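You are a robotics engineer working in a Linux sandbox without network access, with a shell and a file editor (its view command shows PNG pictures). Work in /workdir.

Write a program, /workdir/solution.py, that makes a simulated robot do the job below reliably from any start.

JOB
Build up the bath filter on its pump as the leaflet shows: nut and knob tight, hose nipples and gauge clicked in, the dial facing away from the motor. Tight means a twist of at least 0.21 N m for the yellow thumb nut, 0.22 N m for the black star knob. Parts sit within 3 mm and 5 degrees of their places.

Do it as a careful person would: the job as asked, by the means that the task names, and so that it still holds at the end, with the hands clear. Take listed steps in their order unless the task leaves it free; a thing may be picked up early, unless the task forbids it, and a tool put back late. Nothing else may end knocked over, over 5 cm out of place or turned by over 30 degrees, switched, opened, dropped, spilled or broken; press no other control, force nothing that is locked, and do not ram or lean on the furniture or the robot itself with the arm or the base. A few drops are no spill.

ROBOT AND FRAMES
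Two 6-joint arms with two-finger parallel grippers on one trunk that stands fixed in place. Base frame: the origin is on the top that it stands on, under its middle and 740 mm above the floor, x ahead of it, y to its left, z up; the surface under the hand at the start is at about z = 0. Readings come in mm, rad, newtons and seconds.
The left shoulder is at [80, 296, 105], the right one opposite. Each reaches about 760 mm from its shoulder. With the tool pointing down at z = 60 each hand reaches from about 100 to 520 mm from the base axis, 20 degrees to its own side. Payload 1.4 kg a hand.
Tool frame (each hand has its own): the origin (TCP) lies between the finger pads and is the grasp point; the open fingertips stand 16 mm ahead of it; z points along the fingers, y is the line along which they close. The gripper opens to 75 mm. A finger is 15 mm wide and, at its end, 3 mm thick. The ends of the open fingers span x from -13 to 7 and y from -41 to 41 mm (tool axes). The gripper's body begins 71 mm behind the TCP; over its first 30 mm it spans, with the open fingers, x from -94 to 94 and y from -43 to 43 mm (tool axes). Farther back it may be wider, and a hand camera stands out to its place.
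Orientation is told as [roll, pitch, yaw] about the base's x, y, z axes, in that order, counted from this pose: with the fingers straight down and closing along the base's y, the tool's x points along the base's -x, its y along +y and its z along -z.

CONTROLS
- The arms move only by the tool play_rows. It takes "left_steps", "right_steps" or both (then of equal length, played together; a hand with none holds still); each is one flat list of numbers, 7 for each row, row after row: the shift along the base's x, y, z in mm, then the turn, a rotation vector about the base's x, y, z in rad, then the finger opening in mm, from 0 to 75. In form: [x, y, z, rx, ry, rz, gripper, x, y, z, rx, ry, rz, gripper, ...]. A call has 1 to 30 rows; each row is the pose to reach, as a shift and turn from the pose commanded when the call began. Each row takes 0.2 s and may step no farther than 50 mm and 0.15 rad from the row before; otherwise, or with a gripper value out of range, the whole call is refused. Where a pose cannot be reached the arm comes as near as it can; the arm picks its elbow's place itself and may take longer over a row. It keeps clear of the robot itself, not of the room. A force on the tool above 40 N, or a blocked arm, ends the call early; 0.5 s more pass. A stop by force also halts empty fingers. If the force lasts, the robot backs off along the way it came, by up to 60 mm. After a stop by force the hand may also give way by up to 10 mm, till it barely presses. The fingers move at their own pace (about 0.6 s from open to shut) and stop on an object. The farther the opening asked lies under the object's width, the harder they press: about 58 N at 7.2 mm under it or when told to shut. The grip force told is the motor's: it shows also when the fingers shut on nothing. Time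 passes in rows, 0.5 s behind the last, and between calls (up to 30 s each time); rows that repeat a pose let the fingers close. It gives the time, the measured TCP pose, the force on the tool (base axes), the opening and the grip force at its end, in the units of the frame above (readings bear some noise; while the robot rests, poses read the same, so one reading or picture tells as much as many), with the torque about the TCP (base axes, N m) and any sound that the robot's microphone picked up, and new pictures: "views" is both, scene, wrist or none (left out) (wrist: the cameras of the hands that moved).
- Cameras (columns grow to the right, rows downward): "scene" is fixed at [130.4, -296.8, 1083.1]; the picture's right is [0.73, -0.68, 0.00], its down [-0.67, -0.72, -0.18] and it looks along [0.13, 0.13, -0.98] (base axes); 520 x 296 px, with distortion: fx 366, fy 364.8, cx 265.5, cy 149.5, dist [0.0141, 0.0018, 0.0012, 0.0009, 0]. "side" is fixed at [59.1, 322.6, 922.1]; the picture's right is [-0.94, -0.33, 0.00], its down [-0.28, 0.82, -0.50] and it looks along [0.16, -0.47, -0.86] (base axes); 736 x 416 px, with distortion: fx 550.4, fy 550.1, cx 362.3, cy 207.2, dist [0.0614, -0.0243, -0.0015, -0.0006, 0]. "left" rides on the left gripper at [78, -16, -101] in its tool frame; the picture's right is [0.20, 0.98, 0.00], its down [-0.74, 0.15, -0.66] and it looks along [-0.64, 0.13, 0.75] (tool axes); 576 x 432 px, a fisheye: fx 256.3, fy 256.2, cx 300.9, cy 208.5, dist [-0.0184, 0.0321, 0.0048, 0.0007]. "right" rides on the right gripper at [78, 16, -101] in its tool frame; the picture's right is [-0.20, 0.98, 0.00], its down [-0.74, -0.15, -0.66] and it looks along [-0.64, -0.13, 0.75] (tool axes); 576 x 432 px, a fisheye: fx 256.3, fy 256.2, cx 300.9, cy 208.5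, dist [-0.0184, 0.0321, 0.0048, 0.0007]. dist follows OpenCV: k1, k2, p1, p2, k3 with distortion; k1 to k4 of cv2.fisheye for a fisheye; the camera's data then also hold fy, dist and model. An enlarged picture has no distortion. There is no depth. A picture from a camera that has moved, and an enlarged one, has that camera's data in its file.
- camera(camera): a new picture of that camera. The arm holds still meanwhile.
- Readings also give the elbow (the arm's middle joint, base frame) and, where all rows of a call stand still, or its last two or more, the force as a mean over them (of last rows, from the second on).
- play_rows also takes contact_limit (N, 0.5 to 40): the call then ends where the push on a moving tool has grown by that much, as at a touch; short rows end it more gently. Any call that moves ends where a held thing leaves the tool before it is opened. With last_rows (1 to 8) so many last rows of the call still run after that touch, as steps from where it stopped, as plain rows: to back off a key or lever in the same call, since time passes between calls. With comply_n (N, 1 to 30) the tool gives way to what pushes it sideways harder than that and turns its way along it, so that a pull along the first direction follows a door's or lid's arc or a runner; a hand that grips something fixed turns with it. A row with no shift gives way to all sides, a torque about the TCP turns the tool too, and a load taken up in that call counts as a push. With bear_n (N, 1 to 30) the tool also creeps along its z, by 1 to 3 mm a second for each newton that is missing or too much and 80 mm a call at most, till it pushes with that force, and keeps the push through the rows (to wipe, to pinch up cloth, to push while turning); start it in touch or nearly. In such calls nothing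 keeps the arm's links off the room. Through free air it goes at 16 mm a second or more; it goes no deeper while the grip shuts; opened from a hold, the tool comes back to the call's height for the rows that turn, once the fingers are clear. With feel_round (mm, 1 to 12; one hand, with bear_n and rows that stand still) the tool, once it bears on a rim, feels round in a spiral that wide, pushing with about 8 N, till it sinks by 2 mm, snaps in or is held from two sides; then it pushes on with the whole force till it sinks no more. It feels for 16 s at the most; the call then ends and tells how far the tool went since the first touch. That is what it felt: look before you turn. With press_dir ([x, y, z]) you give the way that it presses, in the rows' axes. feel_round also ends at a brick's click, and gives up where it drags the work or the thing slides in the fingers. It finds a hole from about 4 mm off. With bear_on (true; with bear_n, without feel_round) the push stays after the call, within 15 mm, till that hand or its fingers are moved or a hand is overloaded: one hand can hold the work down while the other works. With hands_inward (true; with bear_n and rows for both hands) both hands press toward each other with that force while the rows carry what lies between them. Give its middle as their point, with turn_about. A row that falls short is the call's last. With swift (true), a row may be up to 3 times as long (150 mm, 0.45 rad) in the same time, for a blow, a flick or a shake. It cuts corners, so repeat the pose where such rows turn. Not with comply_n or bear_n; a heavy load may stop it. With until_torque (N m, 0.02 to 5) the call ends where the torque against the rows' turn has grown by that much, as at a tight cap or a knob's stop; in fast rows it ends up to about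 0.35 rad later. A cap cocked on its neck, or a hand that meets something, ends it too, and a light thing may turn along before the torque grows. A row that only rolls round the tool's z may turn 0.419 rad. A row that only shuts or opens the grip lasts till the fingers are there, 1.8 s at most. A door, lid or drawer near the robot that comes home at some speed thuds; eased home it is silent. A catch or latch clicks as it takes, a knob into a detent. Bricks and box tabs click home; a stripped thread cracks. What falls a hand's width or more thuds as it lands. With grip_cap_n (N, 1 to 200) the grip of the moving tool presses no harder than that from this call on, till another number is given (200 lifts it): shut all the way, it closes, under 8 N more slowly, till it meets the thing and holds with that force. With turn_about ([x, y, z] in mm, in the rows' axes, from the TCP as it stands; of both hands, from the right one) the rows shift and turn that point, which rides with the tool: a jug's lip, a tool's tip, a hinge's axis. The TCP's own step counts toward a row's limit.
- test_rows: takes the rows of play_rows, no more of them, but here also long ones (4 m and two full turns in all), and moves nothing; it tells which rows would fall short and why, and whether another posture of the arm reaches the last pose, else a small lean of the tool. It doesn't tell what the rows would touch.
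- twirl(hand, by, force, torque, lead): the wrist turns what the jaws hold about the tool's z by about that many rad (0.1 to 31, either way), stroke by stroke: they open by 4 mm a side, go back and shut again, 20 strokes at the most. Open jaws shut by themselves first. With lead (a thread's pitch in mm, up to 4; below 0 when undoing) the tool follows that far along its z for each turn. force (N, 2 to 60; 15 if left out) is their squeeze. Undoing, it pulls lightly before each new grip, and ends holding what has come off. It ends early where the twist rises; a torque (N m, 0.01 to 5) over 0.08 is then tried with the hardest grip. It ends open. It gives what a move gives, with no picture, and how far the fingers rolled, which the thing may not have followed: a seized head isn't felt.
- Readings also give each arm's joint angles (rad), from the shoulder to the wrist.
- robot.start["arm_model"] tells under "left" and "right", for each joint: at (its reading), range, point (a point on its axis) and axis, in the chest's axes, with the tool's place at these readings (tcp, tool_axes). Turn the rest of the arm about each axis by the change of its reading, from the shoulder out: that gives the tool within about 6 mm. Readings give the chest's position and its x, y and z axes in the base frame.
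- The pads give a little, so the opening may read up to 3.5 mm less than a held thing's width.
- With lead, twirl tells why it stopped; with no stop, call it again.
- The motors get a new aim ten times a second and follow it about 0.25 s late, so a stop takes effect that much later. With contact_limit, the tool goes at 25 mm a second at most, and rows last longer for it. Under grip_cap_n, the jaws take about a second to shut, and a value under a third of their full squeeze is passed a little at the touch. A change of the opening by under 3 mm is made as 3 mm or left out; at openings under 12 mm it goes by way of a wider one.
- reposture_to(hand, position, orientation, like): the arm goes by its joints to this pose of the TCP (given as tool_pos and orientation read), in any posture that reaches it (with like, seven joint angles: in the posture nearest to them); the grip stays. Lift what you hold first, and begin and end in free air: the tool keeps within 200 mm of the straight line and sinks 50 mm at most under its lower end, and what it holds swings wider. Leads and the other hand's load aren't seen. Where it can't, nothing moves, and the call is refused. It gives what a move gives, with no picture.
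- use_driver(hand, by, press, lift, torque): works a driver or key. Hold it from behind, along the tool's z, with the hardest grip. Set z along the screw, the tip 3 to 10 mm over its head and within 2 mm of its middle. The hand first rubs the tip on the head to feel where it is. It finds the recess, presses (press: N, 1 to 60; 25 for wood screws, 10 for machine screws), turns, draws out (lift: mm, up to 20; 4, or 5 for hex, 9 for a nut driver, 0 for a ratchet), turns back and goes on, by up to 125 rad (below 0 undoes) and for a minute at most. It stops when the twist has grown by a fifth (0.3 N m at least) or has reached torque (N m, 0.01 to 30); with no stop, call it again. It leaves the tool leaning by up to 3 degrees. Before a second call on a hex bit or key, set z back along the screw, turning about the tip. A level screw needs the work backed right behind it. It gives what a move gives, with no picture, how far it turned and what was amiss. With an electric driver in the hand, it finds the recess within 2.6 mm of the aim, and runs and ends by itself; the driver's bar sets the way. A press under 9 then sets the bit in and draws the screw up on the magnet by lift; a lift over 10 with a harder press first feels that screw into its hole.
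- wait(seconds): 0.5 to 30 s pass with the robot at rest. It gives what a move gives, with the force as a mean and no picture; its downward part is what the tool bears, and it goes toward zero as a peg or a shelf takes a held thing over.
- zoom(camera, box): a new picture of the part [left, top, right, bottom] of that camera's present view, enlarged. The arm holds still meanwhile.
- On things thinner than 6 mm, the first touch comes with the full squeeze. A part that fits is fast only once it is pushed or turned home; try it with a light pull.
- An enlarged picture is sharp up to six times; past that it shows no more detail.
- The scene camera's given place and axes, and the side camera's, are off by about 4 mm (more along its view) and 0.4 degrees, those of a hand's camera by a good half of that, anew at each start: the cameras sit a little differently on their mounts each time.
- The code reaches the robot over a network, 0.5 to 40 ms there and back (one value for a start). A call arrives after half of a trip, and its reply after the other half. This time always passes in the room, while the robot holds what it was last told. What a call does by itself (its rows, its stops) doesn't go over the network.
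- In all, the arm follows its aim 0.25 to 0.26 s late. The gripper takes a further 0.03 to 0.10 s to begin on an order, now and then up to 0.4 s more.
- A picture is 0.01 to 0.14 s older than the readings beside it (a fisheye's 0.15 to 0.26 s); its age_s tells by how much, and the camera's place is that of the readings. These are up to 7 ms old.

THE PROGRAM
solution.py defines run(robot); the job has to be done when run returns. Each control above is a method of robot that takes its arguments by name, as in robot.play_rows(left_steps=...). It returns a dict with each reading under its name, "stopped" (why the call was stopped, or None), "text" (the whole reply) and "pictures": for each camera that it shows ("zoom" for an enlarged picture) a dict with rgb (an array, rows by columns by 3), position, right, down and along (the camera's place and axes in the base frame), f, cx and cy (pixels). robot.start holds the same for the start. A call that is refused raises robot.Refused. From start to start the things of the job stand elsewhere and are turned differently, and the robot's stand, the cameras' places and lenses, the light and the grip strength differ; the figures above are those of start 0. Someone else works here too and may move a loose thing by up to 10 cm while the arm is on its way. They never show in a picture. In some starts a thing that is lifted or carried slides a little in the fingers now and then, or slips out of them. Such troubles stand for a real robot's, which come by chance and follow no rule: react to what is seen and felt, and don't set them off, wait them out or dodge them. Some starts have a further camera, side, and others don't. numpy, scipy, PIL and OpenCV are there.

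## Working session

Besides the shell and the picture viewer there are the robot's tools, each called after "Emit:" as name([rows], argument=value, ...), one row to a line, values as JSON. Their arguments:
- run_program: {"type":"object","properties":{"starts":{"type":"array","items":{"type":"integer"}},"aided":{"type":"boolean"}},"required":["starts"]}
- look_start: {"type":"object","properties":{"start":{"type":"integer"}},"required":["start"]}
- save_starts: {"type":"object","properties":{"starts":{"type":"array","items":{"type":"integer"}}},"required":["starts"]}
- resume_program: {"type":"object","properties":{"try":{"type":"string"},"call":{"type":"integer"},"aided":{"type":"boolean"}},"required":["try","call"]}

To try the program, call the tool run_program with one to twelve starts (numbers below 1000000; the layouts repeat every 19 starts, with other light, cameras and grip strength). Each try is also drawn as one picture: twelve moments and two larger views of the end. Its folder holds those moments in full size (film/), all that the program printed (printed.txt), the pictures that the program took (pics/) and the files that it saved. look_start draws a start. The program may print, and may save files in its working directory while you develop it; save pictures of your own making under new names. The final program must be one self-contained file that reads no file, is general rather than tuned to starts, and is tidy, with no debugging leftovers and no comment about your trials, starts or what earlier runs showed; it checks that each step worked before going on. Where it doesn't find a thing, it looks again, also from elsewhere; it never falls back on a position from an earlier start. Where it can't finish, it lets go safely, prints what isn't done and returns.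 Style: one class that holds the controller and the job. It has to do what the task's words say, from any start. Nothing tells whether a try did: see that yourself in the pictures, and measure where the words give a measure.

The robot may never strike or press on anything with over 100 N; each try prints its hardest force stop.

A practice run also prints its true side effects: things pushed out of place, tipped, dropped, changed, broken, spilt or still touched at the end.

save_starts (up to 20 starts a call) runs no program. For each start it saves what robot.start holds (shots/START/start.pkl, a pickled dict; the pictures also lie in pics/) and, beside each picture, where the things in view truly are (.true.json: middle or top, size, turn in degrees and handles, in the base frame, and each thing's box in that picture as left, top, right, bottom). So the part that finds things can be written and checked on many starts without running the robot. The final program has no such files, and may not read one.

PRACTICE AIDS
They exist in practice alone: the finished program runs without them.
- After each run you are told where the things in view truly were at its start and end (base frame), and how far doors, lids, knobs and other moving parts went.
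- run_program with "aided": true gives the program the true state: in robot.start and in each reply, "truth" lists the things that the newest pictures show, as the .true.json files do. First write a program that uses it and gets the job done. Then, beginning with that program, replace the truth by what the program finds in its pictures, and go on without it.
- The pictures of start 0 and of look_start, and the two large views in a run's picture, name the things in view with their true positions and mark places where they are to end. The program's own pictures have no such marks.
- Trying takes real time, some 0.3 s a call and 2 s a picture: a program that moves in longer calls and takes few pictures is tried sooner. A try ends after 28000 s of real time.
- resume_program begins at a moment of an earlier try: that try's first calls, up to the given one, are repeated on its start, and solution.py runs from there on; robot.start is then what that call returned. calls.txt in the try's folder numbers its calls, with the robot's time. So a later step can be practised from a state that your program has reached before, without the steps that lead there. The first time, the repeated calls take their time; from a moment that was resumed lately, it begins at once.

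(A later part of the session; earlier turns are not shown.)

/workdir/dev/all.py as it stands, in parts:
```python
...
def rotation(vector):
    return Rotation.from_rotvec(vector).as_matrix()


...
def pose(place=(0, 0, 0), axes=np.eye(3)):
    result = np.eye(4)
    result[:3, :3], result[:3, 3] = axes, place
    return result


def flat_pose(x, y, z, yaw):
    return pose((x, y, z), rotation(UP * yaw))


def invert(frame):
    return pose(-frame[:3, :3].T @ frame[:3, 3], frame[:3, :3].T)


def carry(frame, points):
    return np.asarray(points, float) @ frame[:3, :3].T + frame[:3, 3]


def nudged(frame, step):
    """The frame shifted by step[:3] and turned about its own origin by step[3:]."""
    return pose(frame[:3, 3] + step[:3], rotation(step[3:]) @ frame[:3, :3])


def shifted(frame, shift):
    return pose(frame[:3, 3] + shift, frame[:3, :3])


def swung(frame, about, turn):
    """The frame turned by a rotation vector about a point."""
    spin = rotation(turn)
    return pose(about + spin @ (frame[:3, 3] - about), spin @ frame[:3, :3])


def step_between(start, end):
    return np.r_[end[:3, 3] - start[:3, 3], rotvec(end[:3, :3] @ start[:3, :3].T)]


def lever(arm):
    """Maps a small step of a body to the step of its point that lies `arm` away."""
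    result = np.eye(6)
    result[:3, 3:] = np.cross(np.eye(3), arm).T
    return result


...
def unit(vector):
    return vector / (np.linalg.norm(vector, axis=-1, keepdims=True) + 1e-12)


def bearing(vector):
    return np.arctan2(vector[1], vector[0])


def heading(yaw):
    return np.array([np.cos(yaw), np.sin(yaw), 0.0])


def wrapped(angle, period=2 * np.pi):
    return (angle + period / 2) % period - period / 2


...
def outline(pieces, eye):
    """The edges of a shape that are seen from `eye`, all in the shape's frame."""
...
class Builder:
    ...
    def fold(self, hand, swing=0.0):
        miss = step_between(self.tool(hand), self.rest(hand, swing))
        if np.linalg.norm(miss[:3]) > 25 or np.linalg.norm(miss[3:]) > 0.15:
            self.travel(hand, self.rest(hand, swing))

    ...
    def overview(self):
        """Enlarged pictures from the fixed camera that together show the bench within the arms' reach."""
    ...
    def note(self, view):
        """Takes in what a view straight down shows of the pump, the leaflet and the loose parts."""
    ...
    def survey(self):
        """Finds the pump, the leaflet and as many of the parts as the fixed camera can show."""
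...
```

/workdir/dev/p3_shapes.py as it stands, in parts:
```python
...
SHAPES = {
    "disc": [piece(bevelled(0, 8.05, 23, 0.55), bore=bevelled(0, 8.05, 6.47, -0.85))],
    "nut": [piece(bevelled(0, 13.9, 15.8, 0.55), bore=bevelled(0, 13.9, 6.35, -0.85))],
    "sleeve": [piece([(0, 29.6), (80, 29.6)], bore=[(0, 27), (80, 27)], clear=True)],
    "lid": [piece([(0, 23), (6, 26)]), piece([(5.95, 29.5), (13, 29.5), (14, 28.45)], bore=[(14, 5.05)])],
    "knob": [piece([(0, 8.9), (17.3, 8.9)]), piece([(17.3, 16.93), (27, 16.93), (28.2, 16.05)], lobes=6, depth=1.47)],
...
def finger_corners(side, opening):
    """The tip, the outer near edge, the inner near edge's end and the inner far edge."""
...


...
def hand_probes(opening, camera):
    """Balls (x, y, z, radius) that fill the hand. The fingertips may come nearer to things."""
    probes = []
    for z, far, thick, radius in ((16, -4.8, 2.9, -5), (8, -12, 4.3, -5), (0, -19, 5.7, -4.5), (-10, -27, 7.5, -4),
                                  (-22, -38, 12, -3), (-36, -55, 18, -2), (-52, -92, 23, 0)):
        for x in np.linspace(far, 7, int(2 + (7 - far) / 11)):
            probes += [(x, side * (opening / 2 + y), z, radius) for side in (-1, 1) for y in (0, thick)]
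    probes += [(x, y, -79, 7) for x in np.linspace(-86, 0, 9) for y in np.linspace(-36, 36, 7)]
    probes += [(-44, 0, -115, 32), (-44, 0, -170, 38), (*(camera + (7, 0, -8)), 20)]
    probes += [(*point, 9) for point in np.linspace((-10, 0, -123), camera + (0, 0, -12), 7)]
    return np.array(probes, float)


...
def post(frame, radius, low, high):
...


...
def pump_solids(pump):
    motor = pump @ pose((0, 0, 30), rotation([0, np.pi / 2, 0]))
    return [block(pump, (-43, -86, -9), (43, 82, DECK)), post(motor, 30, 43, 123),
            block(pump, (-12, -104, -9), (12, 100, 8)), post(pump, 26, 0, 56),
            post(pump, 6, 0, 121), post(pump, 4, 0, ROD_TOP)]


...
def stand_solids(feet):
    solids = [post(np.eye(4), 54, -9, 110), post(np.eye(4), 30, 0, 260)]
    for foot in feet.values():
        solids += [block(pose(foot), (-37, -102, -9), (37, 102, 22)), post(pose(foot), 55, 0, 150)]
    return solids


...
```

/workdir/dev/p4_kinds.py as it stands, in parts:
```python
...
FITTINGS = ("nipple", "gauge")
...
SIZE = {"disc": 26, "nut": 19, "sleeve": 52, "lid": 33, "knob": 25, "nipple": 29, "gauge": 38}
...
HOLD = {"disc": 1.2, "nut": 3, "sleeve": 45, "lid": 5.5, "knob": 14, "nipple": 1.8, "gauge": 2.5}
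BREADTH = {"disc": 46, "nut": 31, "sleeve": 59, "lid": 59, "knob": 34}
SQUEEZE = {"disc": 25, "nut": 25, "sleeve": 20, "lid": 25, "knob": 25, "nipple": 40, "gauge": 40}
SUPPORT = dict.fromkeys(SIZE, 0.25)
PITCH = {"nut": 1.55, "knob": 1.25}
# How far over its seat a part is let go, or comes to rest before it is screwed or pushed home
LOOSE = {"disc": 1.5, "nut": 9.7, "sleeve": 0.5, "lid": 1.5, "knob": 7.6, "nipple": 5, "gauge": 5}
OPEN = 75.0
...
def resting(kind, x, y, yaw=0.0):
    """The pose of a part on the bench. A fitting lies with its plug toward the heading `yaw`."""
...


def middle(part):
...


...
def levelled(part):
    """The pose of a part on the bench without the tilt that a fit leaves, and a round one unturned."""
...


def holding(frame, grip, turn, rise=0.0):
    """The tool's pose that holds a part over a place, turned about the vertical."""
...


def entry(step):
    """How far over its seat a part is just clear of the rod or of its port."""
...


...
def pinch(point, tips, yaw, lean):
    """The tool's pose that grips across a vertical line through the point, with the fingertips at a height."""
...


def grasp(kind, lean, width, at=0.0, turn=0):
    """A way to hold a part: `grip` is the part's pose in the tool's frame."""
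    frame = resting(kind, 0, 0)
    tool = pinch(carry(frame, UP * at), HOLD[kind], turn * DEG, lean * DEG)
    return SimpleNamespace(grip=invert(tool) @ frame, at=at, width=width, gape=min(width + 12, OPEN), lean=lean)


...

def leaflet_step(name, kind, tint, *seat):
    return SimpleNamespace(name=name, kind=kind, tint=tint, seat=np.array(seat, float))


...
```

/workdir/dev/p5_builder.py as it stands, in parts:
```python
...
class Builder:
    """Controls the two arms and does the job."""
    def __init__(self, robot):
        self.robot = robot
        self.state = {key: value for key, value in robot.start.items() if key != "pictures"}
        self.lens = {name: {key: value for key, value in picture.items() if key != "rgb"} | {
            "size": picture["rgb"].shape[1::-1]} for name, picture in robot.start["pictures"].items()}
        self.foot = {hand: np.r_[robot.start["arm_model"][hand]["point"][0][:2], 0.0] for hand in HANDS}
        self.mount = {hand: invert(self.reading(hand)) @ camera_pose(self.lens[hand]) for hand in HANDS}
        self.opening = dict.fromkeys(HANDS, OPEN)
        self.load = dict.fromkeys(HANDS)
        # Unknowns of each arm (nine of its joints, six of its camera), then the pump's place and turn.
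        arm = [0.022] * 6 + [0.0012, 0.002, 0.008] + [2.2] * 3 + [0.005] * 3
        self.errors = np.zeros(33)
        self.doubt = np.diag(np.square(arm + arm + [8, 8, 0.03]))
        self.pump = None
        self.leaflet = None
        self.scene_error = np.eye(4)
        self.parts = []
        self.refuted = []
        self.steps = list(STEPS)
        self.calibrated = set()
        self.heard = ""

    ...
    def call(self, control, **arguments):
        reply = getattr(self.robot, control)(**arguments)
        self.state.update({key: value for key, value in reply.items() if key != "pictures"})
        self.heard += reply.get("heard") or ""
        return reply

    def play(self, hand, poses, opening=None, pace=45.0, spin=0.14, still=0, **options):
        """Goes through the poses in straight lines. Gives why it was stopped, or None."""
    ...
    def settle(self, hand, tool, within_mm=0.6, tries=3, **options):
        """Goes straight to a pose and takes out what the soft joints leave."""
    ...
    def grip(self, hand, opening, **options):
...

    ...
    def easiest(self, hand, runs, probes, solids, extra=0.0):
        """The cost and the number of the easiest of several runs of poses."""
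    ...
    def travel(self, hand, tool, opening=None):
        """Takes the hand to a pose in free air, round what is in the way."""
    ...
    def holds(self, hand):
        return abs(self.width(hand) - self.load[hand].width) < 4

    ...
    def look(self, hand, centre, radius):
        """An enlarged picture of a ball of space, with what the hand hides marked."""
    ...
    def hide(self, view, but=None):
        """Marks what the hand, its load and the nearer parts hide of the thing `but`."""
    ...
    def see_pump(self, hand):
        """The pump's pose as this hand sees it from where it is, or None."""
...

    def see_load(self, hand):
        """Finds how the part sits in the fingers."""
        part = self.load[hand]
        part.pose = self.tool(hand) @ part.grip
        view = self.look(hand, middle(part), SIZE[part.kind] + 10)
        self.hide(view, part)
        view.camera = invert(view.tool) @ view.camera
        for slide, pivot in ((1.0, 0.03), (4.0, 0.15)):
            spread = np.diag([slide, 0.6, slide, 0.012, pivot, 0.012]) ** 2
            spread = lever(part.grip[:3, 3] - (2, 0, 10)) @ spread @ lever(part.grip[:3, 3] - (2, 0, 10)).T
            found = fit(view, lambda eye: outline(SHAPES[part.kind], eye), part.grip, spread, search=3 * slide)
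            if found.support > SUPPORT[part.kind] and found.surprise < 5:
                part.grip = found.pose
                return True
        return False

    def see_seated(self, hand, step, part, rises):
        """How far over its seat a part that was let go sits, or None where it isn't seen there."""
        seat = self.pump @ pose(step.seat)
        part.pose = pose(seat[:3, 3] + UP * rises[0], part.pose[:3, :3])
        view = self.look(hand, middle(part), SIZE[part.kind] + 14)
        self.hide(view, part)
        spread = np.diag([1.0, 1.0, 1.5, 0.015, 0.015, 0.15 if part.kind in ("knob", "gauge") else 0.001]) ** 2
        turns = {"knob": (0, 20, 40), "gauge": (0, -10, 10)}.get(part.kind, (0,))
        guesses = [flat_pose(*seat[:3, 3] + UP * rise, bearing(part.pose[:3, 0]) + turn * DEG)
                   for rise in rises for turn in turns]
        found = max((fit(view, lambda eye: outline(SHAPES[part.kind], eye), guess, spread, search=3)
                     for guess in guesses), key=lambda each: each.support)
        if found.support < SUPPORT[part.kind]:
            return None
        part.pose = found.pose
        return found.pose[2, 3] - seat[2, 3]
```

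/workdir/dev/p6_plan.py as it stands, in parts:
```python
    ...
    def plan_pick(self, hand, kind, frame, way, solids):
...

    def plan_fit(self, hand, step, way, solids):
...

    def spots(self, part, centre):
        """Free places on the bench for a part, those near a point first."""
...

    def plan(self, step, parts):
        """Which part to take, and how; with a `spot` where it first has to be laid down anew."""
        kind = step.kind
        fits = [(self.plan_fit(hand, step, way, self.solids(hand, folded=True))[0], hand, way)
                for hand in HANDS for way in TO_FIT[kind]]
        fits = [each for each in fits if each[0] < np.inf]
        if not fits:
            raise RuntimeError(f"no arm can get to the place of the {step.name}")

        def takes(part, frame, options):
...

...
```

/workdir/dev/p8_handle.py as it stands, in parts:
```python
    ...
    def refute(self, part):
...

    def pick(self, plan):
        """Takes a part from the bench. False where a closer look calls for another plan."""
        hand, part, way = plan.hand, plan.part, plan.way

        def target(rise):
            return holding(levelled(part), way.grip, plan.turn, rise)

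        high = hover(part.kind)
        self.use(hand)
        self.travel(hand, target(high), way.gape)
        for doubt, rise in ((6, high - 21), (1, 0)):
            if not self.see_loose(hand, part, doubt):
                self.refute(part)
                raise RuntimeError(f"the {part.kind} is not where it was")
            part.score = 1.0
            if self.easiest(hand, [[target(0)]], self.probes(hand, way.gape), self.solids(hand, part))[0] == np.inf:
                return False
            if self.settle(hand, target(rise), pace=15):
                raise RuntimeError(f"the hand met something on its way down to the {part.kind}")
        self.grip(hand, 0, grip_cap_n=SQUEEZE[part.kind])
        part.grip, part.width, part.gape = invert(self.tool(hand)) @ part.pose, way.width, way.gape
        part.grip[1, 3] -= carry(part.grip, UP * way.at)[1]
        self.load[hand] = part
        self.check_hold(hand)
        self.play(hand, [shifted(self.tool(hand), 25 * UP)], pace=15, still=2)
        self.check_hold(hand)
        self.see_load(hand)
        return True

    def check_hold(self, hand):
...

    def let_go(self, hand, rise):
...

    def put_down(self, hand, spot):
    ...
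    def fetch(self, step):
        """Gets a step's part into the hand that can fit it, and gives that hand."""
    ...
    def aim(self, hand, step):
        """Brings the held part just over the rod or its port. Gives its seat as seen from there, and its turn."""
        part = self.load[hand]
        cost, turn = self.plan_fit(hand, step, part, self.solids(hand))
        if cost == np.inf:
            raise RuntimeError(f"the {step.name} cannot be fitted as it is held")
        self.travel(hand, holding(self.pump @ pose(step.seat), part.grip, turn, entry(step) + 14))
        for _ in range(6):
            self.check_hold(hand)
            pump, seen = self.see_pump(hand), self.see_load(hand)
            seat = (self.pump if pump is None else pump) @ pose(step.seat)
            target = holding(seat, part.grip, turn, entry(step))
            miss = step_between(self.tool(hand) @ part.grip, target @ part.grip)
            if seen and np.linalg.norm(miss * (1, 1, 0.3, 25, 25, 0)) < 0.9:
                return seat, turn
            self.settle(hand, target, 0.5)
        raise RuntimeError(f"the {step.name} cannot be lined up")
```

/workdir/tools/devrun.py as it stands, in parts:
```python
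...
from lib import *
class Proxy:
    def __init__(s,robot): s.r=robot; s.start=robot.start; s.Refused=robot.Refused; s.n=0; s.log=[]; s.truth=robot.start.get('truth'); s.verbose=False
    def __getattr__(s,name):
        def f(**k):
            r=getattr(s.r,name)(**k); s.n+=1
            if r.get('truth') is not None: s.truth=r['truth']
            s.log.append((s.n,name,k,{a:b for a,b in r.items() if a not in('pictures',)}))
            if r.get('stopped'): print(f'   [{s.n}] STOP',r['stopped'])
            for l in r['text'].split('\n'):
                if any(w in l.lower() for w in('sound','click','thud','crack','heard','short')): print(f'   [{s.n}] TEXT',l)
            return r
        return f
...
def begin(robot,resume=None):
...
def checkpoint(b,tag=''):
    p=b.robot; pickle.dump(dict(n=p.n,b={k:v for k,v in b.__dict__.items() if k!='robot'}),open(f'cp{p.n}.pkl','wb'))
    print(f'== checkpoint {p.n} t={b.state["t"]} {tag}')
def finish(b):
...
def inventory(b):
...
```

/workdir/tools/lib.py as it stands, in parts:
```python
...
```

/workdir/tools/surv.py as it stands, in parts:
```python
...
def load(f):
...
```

View /workdir/view/m.png

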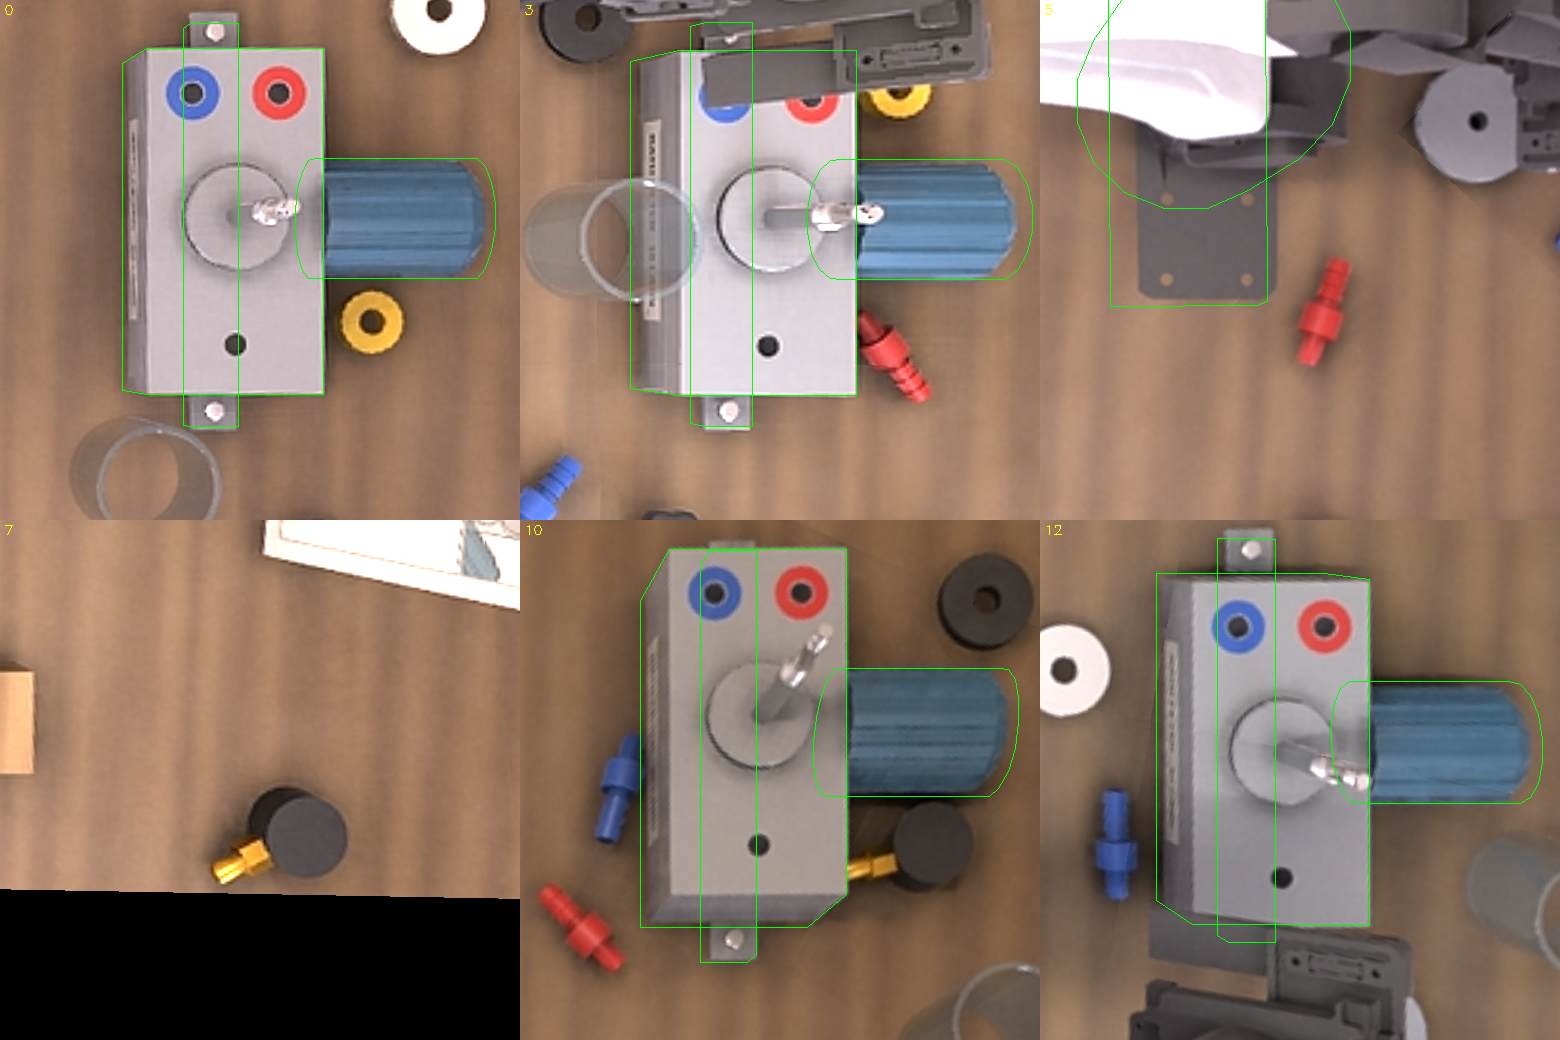

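```bash
cd /workdir; python3 - <<'E'
s=open('dev/p4_kinds.py').read()
a=s.index('def grasp('); b=s.index('def leaflet_step')
s=s[:a]+'''def grasp(kind, lean, width, at=0.0, turn=0, tilt=0, tips=None, spare=12):
    """A way to hold a part that rests on the bench: `grip` is the part's pose in the tool's frame.

    The fingers close on the part's axis `at` that far from its foot. Angles are in degrees.
    """
    frame, gape = resting(kind, 0, 0), min(width + spare, OPEN)
    point, roll = carry(frame, UP * at), heading(turn * DEG) * tilt * DEG
    tool = swung(pinch(point, tips or HOLD[kind], turn * DEG, lean * DEG), point, roll)
    lowest = min(carry(tool, finger_corners(side, gape))[:, 2].min() for side in (-1, 1))
    tool = shifted(tool, rotation(roll) @ UP * max(1.2 - lowest, 0) / np.cos(tilt * DEG))
    return SimpleNamespace(grip=invert(tool) @ frame, at=at, width=width, gape=gape, lean=lean)


# Grasps in which a part can be fitted, plain ones to carry it across the bench, and some for tight or far places

FITTING_LEANS = {"disc": (15, 23, 31), "nut": (15, 23, 31), "sleeve": (30, 38), "lid": (18, 26, 34),
                 "knob": (20, 28, 36)}
TO_FIT = {kind: [grasp(kind, lean, BREADTH[kind]) for lean in leans] for kind, leans in FITTING_LEANS.items()}
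TO_FIT["nipple"] = [grasp("nipple", lean, 11, 41) for lean in (32, 40)]
TO_FIT["gauge"] = [grasp("gauge", lean, 40, 46.9) for lean in (30, 38)]

PLAIN_LEANS = (-15, 0, 15, 30, 38, 45)
TO_CARRY = {kind: [grasp(kind, lean, width) for lean in PLAIN_LEANS] for kind, width in BREADTH.items()}
TO_CARRY["nipple"] = [grasp("nipple", lean, 19, 22.4, turn) for lean in PLAIN_LEANS for turn in (0, 180)]
TO_CARRY["gauge"] = [grasp("gauge", lean, 40, 46.9, turn) for lean in PLAIN_LEANS
                     for turn in (0, -22, 22, 180, 158, 202)]

ALL_LEANS = (-30, -20, -10, 0, 10, 20, 30, 38, 45)
TO_FREE = {kind: [grasp(kind, lean, width, tips=HIGH_HOLD[kind], spare=7) for lean in ALL_LEANS]
           for kind, width in BREADTH.items()}
TO_FREE["nipple"] = [grasp("nipple", lean, width, at, turn, tilt, spare=8)
                     for width, at, turn, low, high in ((19, 22.4, 0, -30, 45), (19, 22.4, 180, -30, 45),
                                                        (11, 44, 0, 10, 45), (11, 44, 180, -30, 20),
                                                        (10, 6, 0, -30, 10), (10, 6, 180, 30, 45))
                     for lean in ALL_LEANS if low <= lean <= high
                     for tilt in ((0, -12, 12) if width > 15 else (0, -15, 15, -28, 28))]
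TO_FREE["gauge"] = ([grasp("gauge", lean, 40, 46.9, turn + more, tilt, tips, 8)
                     for lean, tilt, tips in [(lean, 0, 10) for lean in ALL_LEANS + (50,)] + [(54, -14, 3), (54, 14, 3)]
                     for turn in (0, 180) for more in (0, -18, 18, -35, 35, -50, 50)]
                    + [grasp("gauge", lean, 10, 9, turn, tilt, spare=9) for turn, low, high in ((0, -30, 30), (180, 10, 45))
                       for lean in ALL_LEANS if low <= lean <= high for tilt in (0, -20, 20)])

# To screw, turn or push a part that stands in its place: its width, where the fingertips hold it, and the leans

TO_TURN = {"nut": (31, 3, (15, 23, 31)), "knob": (34, 14, (15, 22, 30)), "nipple": (11, 40, (10, 0, 20, 30)),
           "gauge": (20, 53, (10, 0, -10, 20))}


'''+s[b:]
s=s.replace('BREADTH = {','HIGH_HOLD = {"disc": 2.5, "nut": 7, "sleeve": 62, "lid": 7, "knob": 20}\nBREADTH = {')
s=s.replace('"nipple": 5, "gauge": 5}','"nipple": 6, "gauge": 6}')
open('dev/p4_kinds.py','w').write(s)

s=open('dev/p3_shapes.py').read()
s=s.replace("(0, -19, 5.7, -4.5), (-10, -27, 7.5, -4),\n                                  (-22, -38, 12, -3), (-36, -55, 18, -2), (-52, -92, 23, 0))","(0, -19, 5.7, -4.5), (-10, -27, 7.5, -4.5),\n                                  (-22, -38, 12, -4), (-36, -55, 18, -3.5), (-52, -92, 23, -2))")
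s=s.replace("post(motor, 30, 43, 123)","post(motor, 29.5, 43, 120)").replace("(37, 102, 22)","(37, 102, 10)")
s=s.replace("(*(camera + (7, 0, -8)), 20)]","(*(camera + (7, 0, -8)), 18)]")
open('dev/p3_shapes.py','w').write(s)

s=open('dev/p5_builder.py').read()
s=s.replace("self.load[hand].width) < 4","self.load[hand].width) < 5")
a=s.index('    def see_load'); 
s=s[:a]+'''    def see_load(self, hand):
        """Finds how the part sits in the fingers: about as it was taken, unless it has plainly slid."""
        part = self.load[hand]
        part.pose = self.tool(hand) @ part.grip
        view = self.look(hand, middle(part), SIZE[part.kind] + 10)
        self.hide(view, part)
        view.camera = invert(view.tool) @ view.camera
        pads = lever(part.taken[:3, 3] - (2, 0, 10))
        still, slid = (fit(view, lambda eye: outline(SHAPES[part.kind], eye), part.taken,
                           pads @ np.diag([slide, 0.4, slide, 0.006, pivot, 0.006]) ** 2 @ pads.T, search=search)
                       for slide, pivot, search in ((0.7, 0.015, 2.5), (4.0, 0.15, 12)))
        found = slid if slid.support > still.support + 0.1 else still
        if found.support < SUPPORT[part.kind] or found.surprise > 6:
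            return False
        part.grip = found.pose
        if found is slid:
            part.taken = found.pose
        return True

    def see_seat(self, hand, step):
        """The place of a step's part as this hand sees it from where it is."""
        pump = self.see_pump(hand)
        return (self.pump if pump is None else pump) @ pose(step.seat)

    def see_standing(self, hand, part, seat, rises):
        """How far over its seat a part that was let go stands, or None where it isn't seen there."""
        facing = bearing(part.pose[:3, 0])
        part.pose = flat_pose(*seat[:3, 3] + UP * rises[0], facing)
        view = self.look(hand, middle(part), SIZE[part.kind] + 14)
        self.hide(view, part)
        turns = {"knob": (0, 20, 40), "gauge": (0, -10, 10)}.get(part.kind, (0,))
        spread = np.diag([0.7, 0.7, 1.5, 0.012, 0.012, 0.15 if len(turns) > 1 else 0.001]) ** 2
        guesses = [flat_pose(*seat[:3, 3] + UP * rise, facing + turn * DEG) for rise in rises for turn in turns]
        found = max((fit(view, lambda eye: outline(SHAPES[part.kind], eye), guess, spread, search=2)
                     for guess in guesses), key=lambda each: each.support)
        if found.support < SUPPORT[part.kind]:
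            return None
        part.pose = found.pose
        return found.pose[2, 3] - seat[2, 3]
'''
open('dev/p5_builder.py','w').write(s)

s=open('dev/p6_plan.py').read()
a=s.index('    def plan(self')
s=s[:a]+'''    def takes(self, part, frame, options):
        """The plans to take a part at a place, the cheapest first, from options of (cost, hand, grasp)."""
        solids, plans = {hand: self.solids(hand, part, folded=True) for hand in HANDS}, []
        for cost, hand, way in options:
            more, turn = self.plan_pick(hand, part.kind, frame, way, solids[hand])
            if more < np.inf:
                plans.append(SimpleNamespace(cost=cost + more, part=part, hand=hand, way=way, turn=turn, spot=None))
        return sorted(plans, key=lambda each: each.cost)

    def ferries(self, part, ways, onward, headings):
        """Plans to lay a part down at a place from which one of the `onward` options can take it."""
        picks = self.takes(part, levelled(part), [(3.0, hand, way) for hand in HANDS for way in ways])[:8]
        solids, plans = {hand: self.solids(hand, part, folded=True) for hand in HANDS}, []
        foot = self.foot[min(onward, key=lambda each: each[0])[1]]
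        reach = 520 if picks and picks[0].way.lean > 45 else 370
        for count, place in enumerate(self.spots(part, foot + reach * unit((middle(part) - foot) * (1, 1, 0)))[:50]):
            if not picks or count >= 6 and len(plans) >= 4:
                break
            for turn in headings if part.kind in FITTINGS else (0,):
                spot = resting(part.kind, *place[:2], bearing(place - foot) + turn * DEG)
                for then in self.takes(part, spot, onward)[:1]:
                    for pick in picks:
                        cost = self.plan_pick(pick.hand, part.kind, spot, pick.way, solids[pick.hand])[0]
                        if cost < np.inf:
                            plans.append(SimpleNamespace(**vars(pick) | {"cost": pick.cost + cost + then.cost,
                                                                         "spot": spot}))
        return plans

    def plan(self, step, parts):
        """Which part to take, and how; with a `spot` where it first has to be laid down anew."""
        kind = step.kind
        fits = [(self.plan_fit(hand, step, way, self.solids(hand, folded=True))[0], hand, way)
                for hand in HANDS for way in TO_FIT[kind]]
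        fits = [each for each in fits if each[0] < np.inf]
        if not fits:
            raise RuntimeError(f"no arm can get to the place of the {step.name}")
        least, fitter, _ = min(fits, key=lambda each: each[0])
        plans = [plan for part in parts for plan in self.takes(part, levelled(part), fits)]
        relay = [(least + 20, fitter, way) for way in TO_CARRY[kind][::2]]
        for enough, ways, onward, headings in ((10, TO_CARRY[kind], fits, (0, -35, 35, -70, 70)),
                                               (22, TO_FREE[kind], fits, (0, -35, 35, -70, 70)),
                                               (99, TO_CARRY[kind] + TO_FREE[kind], relay, range(0, 360, 30))):
            if not any(plan.cost < least + enough for plan in plans):
                plans += [plan for part in parts for plan in self.ferries(part, ways, onward, headings)]
        if not plans:
            raise RuntimeError(f"no hand can take the {step.name} where it lies")
        return min(plans, key=lambda each: each.cost)

    def plan_turn(self, step, part, wanted):
        """How to take hold of a part that stands in its place, and how much of a wanted turn that allows."""
        width, tips, leans = TO_TURN[step.kind]
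        seat, count = carry(self.pump, step.seat), round(abs(wanted) / (5 * DEG))
        yaws = bearing(part.pose[:3, 0]) + np.copysign(5 * DEG, wanted) * np.arange(72)
        plans = []
        for hand in HANDS:
            probes, solids = self.probes(hand, width + 10), self.solids(hand, part, folded=True)
            for rank, lean in enumerate(leans):
                costs = np.array([self.easiest(hand, [[pinch(seat, seat[2] + tips + rise, yaw, lean * DEG)
                                                       for rise in (0, 12)]], probes, solids)[0] for yaw in yaws])
                for start in (18, 54) if step.kind == "gauge" else range(72):
                    along = np.maximum.accumulate(np.roll(costs, -start)[:count + 1])
                    along += np.arange(count, -1, -1) * (1.0 if step.kind == "gauge" else 0.4)
                    plans.append(SimpleNamespace(cost=along.min() + 0.5 * rank + 2 * (hand not in self.calibrated),
                                                 hand=hand, yaw=yaws[start], lean=lean * DEG,
                                                 turn=wanted * along.argmin() / max(count, 1) if count else wanted))
        best = min(plans, key=lambda each: each.cost)
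        if best.cost == np.inf:
            raise RuntimeError(f"no hand can get at the {step.name} in its place")
        return best
'''
open('dev/p6_plan.py','w').write(s)

s=open('dev/p8_handle.py').read()
s=s.replace('''        self.load[hand] = part
        self.check_hold(hand)
        self.play(hand, [shifted(self.tool(hand), 25 * UP)], pace=15, still=2)
        self.check_hold(hand)
        self.see_load(hand)
''','''        part.taken, self.load[hand] = part.grip, part
        self.check_hold(hand)
        self.play(hand, [shifted(self.tool(hand), 25 * UP)], pace=15)
        self.check_hold(hand)
''')
s=s.replace('''        self.check_hold(hand)
        self.see_load(hand)
        self.settle(hand, holding(spot''','''        self.check_hold(hand)
        self.settle(hand, holding(spot''')
s=s.replace('''            pump, seen = self.see_pump(hand), self.see_load(hand)
            seat = (self.pump if pump is None else pump) @ pose(step.seat)
''','''            seat, seen = self.see_seat(hand, step), self.see_load(hand)
''')
s+='''
    def lower(self, hand, step, seat, turn):
        """Lowers the held part over the rod, as far as it goes or the hand can follow. False where it catches."""
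        part, solids = self.load[hand], self.solids(hand)
        probes = self.probes(hand, part.gape)
        targets = (holding(seat, part.grip, turn, rise) for rise in np.arange(LOOSE[step.kind], entry(step), 2))
        target = next((each for each in targets if self.easiest(hand, [[each]], probes, solids)[0] < np.inf), None)
        if target is None:
            return False
        stopped = self.play(hand, [target], pace=6, still=2, contact_limit=20)
        self.check_hold(hand)
        return not stopped and self.tool(hand)[2, 3] < target[2, 3] + 3.5

    def insert(self, hand, step, seat, turn):
        """Sets the held fitting's plug loosely into its port. False where it stands on the rim."""
        target, lag = holding(seat, self.load[hand].grip, turn, LOOSE[step.kind]), np.zeros(6)
        for _ in range(2):
            stopped = self.play(hand, [target], pace=3, still=2)
            miss = step_between(self.tool(hand), target)
            lag += miss
            if stopped or miss[2] > -2.5:
                break
        if not stopped:
            self.play(hand, [nudged(self.tool(hand), -0.7 * lag)], pace=6)
        self.check_hold(hand)
        return miss[2] > -5

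    def set_in(self, step):
        """Fetches a step's part and lets it go on the rod or in its port."""
        hand = self.fetch(step)
        part = self.load[hand]
        for offset in ((0, 0), (0, 0), (1.3, 0), (-1.3, 0), (0, 1.3), (0, -1.3)):
            seat, turn = self.aim(hand, step)
            if (self.insert if step.kind in FITTINGS else self.lower)(hand, step, seat @ pose((*offset, 0)), turn):
                break
            self.play(hand, [holding(seat, part.grip, turn, entry(step) + 6)], pace=10)
        else:
            raise RuntimeError(f"the {step.name} does not go onto its place")
        top = entry(step) + 8 - (self.tool(hand) @ part.grip)[2, 3] + seat[2, 3]
        self.let_go(hand, max(top, 25))
        part.fitted = True
        expected = (0, -8) if step.kind == "disc" and step.seat[2] > 60 else (LOOSE[step.kind] - 1.5,)
        rise = self.see_standing(hand, part, self.see_seat(hand, step), expected)
        if rise is None or rise < -4 or rise > LOOSE[step.kind] + 4:
            self.refute(part)
            raise RuntimeError(f"the {step.name} is not in its place")
        return part

    # Screwing and pushing home

    def over(self, step, seat, plan, turn, rise):
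        """The tool's pose on a standing part, some way into the planned turn."""
        return pinch(seat[:3, 3], seat[2, 3] + TO_TURN[step.kind][1] + rise, plan.yaw + turn, plan.lean)

    def sweep(self, step, seat, plan, start, end, **options):
        """Swings the tool about the part's axis from one (turn, rise) to another."""
        count = int(abs(end[0] - start[0]) / 0.135) + 2
        return self.play(plan.hand, [self.over(step, seat, plan, *each) for each in np.linspace(start, end, count)[1:]],
                         **options)

    def straddle(self, step, part, plan):
        """Brings the open fingers round a standing part. Gives its seat as seen from there and its height over it."""
        hand, seat = plan.hand, self.pump @ pose(step.seat)
        rise, facing = part.pose[2, 3] - seat[2, 3], bearing(part.pose[:3, 0])
        self.use(hand)
        self.travel(hand, self.over(step, seat, plan, 0, rise + 24), TO_TURN[step.kind][0] + 10)
        seat = self.see_seat(hand, step)
        rise = self.see_standing(hand, part, seat, (rise,))
        if rise is None:
            raise RuntimeError(f"the {step.name} is not seen in its place")
        if step.kind == "gauge":
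            plan.yaw += wrapped(bearing(part.pose[:3, 0]) - facing)
        if self.settle(hand, self.over(step, seat, plan, 0, rise), pace=10):
            raise RuntimeError(f"the hand met something on its way down to the {step.name}")
        return seat, rise

    def screw(self, step, part):
        """Screws a nut or knob down, stroke by stroke, till it stops at its seat, and then tightens it."""
        plan = self.plan_turn(step, part, -140 * DEG)
        hand, width, stops = plan.hand, TO_TURN[step.kind][0], 0
        seat, rise = self.straddle(step, part, plan)
        for stroke in range(1, int(60 / max(abs(plan.turn), 0.5))):
            self.grip(hand, 0, grip_cap_n=32)
            if abs(self.width(hand) - width) > 5:
                raise RuntimeError(f"the {step.name} is not between the fingers")
            sunk = max(rise + PITCH[step.kind] * plan.turn / (2 * np.pi), 0)
            options = {"until_torque": 0.45, "spin": 0.035} if stops else {"until_torque": 0.3}
            stopped = self.sweep(step, seat, plan, (0, rise - 0.5), (plan.turn, sunk - 0.5), still=2, **options)
            turned = wrapped(bearing(self.tool(hand)[:3, 1]) - np.pi / 2 - plan.yaw - plan.turn / 2) + plan.turn / 2
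            stops, rise = (stops + 1, rise) if stopped else (0, sunk)
            self.grip(hand, width + 10)
            self.sweep(step, seat, plan, (turned, rise), (0, rise), still=2)
            if stopped or stroke % 5 == 0:
                seat = self.see_seat(hand, step)
                seen = self.see_standing(hand, part, seat, (rise,))
                rise = rise if seen is None else max(seen, 0)
            if stops >= 2 and rise < 1.6:
                self.play(hand, [shifted(self.tool(hand), 25 * UP)], pace=15)
                return
            if stops >= 4:
                break
            self.settle(hand, self.over(step, seat, plan, 0, rise), 1.5, 1)
        raise RuntimeError(f"the {step.name} does not screw down")

    def askew(self, step, part):
        """The turn that a fitting still needs: the gauge's dial has to face away from the motor."""
        return wrapped(bearing(-self.pump[:3, 0]) - bearing(part.pose[:3, 0])) if step.kind == "gauge" else 0.0

    def push_home(self, step, part):
        """Takes a fitting anew from above, turns it where it has to face a way, and pushes till it clicks."""
        for _ in range(6):
            if self.heard and abs(self.askew(step, part)) < 3.5 * DEG:
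                return
            wanted = self.askew(step, part)
            plan = self.plan_turn(step, part, wanted)
            hand, last = plan.hand, abs(plan.turn - wanted) < DEG
            seat, rise = self.straddle(step, part, plan)
            turn = self.askew(step, part) if last else plan.turn
            self.grip(hand, 0, grip_cap_n=55)
            if turn:
                self.sweep(step, seat, plan, (0, rise), (turn, rise), spin=0.09)
                self.settle(hand, self.over(step, seat, plan, turn, rise), 0.8, 2)
                part.pose = swung(part.pose, seat[:3, 3], UP * turn)
            for force in (24, 30) if last else ():
                if not self.heard:
                    self.play(hand, [self.tool(hand)], still=12, bear_n=force, press_dir=[0, 0, -1])
            self.grip(hand, TO_TURN[step.kind][0] + 10)
            self.play(hand, [shifted(self.tool(hand), 26 * UP)], pace=15, still=2)
            if self.see_standing(hand, part, self.see_seat(hand, step), (0 if last else rise,)) is None:
                raise RuntimeError(f"the {step.name} is not seen in its place")
        raise RuntimeError(f"the {step.name} does not click in")
'''
s=s.replace('''        hand = self.fetch(step)
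        part = self.load[hand]
''','''        hand = self.fetch(step)
        part, self.clicked = self.load[hand], False
''').replace('self.heard','self.clicked')
open('dev/p8_handle.py','w').write(s)
s=open('dev/p5_builder.py').read()
s=s.replace('self.heard = ""','self.clicked = False').replace('self.heard += reply.get("heard") or ""','self.clicked |= any(sound in (reply.get("heard") or "") for sound in ("snap", "click"))')
open('dev/p5_builder.py','w').write(s)
E
cat > dev/p9_job.py <<'E'

    # The job

    def recover(self):
        """Lays down what is held, gets the arms out of the way and looks the bench over anew."""
        for hand in HANDS:
            part = self.load[hand]
            if part is not None and not self.holds(hand):
                self.load[hand] = None
                self.parts = [other for other in self.parts if other is not part]
            if self.load[hand] is None and self.state[hand + "_finger_force"] > 3:
                self.grip(hand, self.width(hand) + 10)
            if self.tool(hand)[2, 3] < 200:
                self.play(hand, [shifted(self.tool(hand), 20 * UP)], pace=15)
            if self.load[hand] is not None:
                self.lay_aside(hand)
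            self.fold(hand)
        self.note(self.overview())

    def lay_aside(self, hand):
        part, solids = self.load[hand], self.solids(hand)
        part.grip = part.taken = part.way.grip
        for place in self.spots(part, self.foot[hand] + (340, 0, 0))[:60]:
            for turn in range(0, 360, 30) if part.kind in FITTINGS else (0,):
                spot = resting(part.kind, *place[:2], bearing(place - self.foot[hand]) + turn * DEG)
                if self.plan_pick(hand, part.kind, spot, part, solids)[0] < 8:
                    return self.put_down(hand, spot)
        raise RuntimeError(f"there is no place to lay the {part.kind} down")

    def do(self, step):
        """Does one step of the leaflet, anew where something goes wrong."""
        part = None
        for left in range(5, -1, -1):
            try:
                if left < 5:
                    self.recover()
                part = part or self.set_in(step)
                if step.kind in PITCH:
                    self.screw(step, part)
                elif step.kind in FITTINGS:
                    self.push_home(step, part)
                return
            except (RuntimeError, self.robot.Refused) as trouble:
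                print(f"{step.name}: {trouble}")
                if not left:
                    raise

    def build(self):
        try:
            self.survey()
            while self.steps:
                self.do(self.steps[0])
                self.steps.pop(0)
        except (RuntimeError, self.robot.Refused) as trouble:
            print(f"Not done: {', '.join(step.name for step in self.steps)} ({trouble})")
        for hand in HANDS:
            try:
                if self.load[hand] is not None:
                    self.lay_aside(hand)
                self.fold(hand)
            except (RuntimeError, self.robot.Refused) as trouble:
                print(f"The {hand} arm is not put away: {trouble}")


def run(robot):
    Builder(robot).build()
E
sed -i 's/part.taken, self.load\[hand\] = part.grip, part/part.way, part.taken, self.load[hand] = way, part.grip, part/' dev/p8_handle.py
export OMP_NUM_THREADS=1 OPENBLAS_NUM_THREADS=1
(python3 /tmp/f2.py 0 1 2 3 4 5 6 > /tmp/o1 2>&1 &  python3 /tmp/f2.py 7 8 9 10 11 12 13 >/tmp/o2 2>&1; wait; cat /tmp/o1 /tmp/o2)
```

```text
0 r31:2 l31:3 l31:3 r23:6 r23:4 r23:4 r-15:16* r30:1 r45:13* r28:0 r15:14* r0:14* r15:11* 16s
1 l31:2 l31:3 l31:3 l23:4 l23:4 l31:4 l23:4 l30:0 l34:3 l28:0 r30:7 l0:13* r0:11* 6s
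2 r31:3 r31:3 r23:3 r23:4 r23:4 r23:4 r-15:13* r38:0 r26:3 r28:0 r30:5 r15:15* r15:11* 9s
3 l31:3 l31:3 l31:3 l23:5 l23:4 l23:5 l23:5 l30:1 l26:3 l28:0 l30:9 r15:11* r38:12* 6s
4 r31:3 r31:3 r23:7 r31:4 l-15:13* r31:4 r31:4 r38:1 r34:4 r28:0 r0:15* r32:10 r15:11* 9s
5 r31:2 r31:3 r31:3 r23:4 r23:4 r23:4 r23:4 r38:0 r18:4 r28:1 r30:5 r0:10* r-15:15* 6s
6 r31:2 r31:3 r31:3 r23:4 r31:4 r23:4 r31:5 r30:0 r18:5 r28:0 r-15:16* r32:4 r0:12* 6s
7 l31:2 l31:3 l31:3 r31:4 l23:4 r-15:13* r31:4 r38:1 r34:4 l20:3 FAIL(gauge) l32:3 l15:11* 18s
8 l31:2 l31:3 l23:4 l31:4 l23:5 l23:4 l31:4 l38:0 l26:3 l36:0 r15:15* r32:11 r30:12* 8s
9 r31:2 r31:3 r31:3 r23:4 r31:4 r23:4 r15:6 r30:0 r26:3 r20:1 r30:5 r-15:13* r0:11* 7s
10 l31:2 l15:4 l23:4 l31:4 l-15:13* l23:4 l23:4 l30:0 l34:3 l36:0 l0:14* r30:12* l32:3 11s
11 r31:2 r31:6 r31:3 r23:4 r23:4 r23:4 r23:4 r38:0 r26:3 r28:0 r30:5 r32:3 r40:8 4s
12 r31:2 r31:3 r31:3 r23:4 r23:4 r31:4 r23:4 r38:0 r26:3 r28:1 r30:5 r0:12* r15:11* 6s
13 l23:3 l31:3 l31:4 l23:4 r38:14* l23:4 r-15:12* l30:1 l34:3 l28:0 r30:8 r30:11* r30:12* 10s
```

```bash
cd /workdir; ls runs/021_start11 | head -20; python3 - <<'E'
s=open('/workdir/tools/devrun.py').read()
s=s.replace("class Proxy:","""import builtins
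_V=[None]
def print(*a,**k):
    if PROXY[0] is None: return builtins.print(*a,**k)
    if _V[0] is None: _V[0]=open('v.txt','a',buffering=1)
    builtins.print(*a,file=_V[0])
def say(*a):
    builtins.print(*a)
    if PROXY[0] is not None: print('!!',*a)
lib.print=say
class Proxy:""")
s+='''
def traced(name):
    f=getattr(Builder,name)
    def g(self,*a,**k):
        r=f(self,*a,**k)
        print('  [%d] t=%.0f %s ->'%(getattr(self.robot,'n',0),self.state['t'],name),*[('%.2f'%x if isinstance(x,float) else x) for x in (r if isinstance(r,tuple) else [r]) if not isinstance(x,(np.ndarray,SimpleNamespace))],
              *( ['%s lean %.0f turn %.0f cost %.1f'%(r.hand,r.lean/DEG,r.turn/DEG,r.cost)] if name=='plan_turn' else []))
        return r
    setattr(Builder,name,g)
for _n in('pick','lower','insert','see_standing','plan_turn','straddle','put_down','recover','screw','push_home','aim'): traced(_n)
_do=Builder.do
def logged_do(self,step):
    checkpoint(self,step.name); _do(self,step)
Builder.do=logged_do
_note=Builder.note
def logged_note(self,view):
    _note(self,view); inventory(self) if self.pump is not None else None
    cv2.imwrite('plan%d.jpg'%self.robot.n,view.lens['rgb'][...,::-1]) if PROXY[0] is not None else None
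Builder.note=logged_note
def whole(robot,resume=None):
    import traceback
    b,p=begin(robot,resume); t0=time.time()
    if resume: b.survey=lambda:None
    try: b.build()
    except Exception: say(traceback.format_exc()[-900:])
    b.__dict__.pop('survey',None)
    finish(b); say('left:',len(b.steps),'real %d s'%(time.time()-t0))
'''
s=s.replace("if k!='robot'}","if k not in('robot','survey')}")
open('/workdir/tools/devrun.py','w').write(s)
E
cat > solution.py <<'E'
import sys; sys.path.insert(0,'/workdir/tools')
from devrun import whole
def run(robot): whole(robot)
E
export OMP_NUM_THREADS=1; python3 -c "
import sys; sys.path.insert(0,'/workdir/tools')
import devrun"
```

```text
calls.txt
cp107.pkl
f000.jpg
f001.jpg
f002.jpg
f003.jpg
film
film.png
log.pkl
pics
printed.txt
solution.py
```

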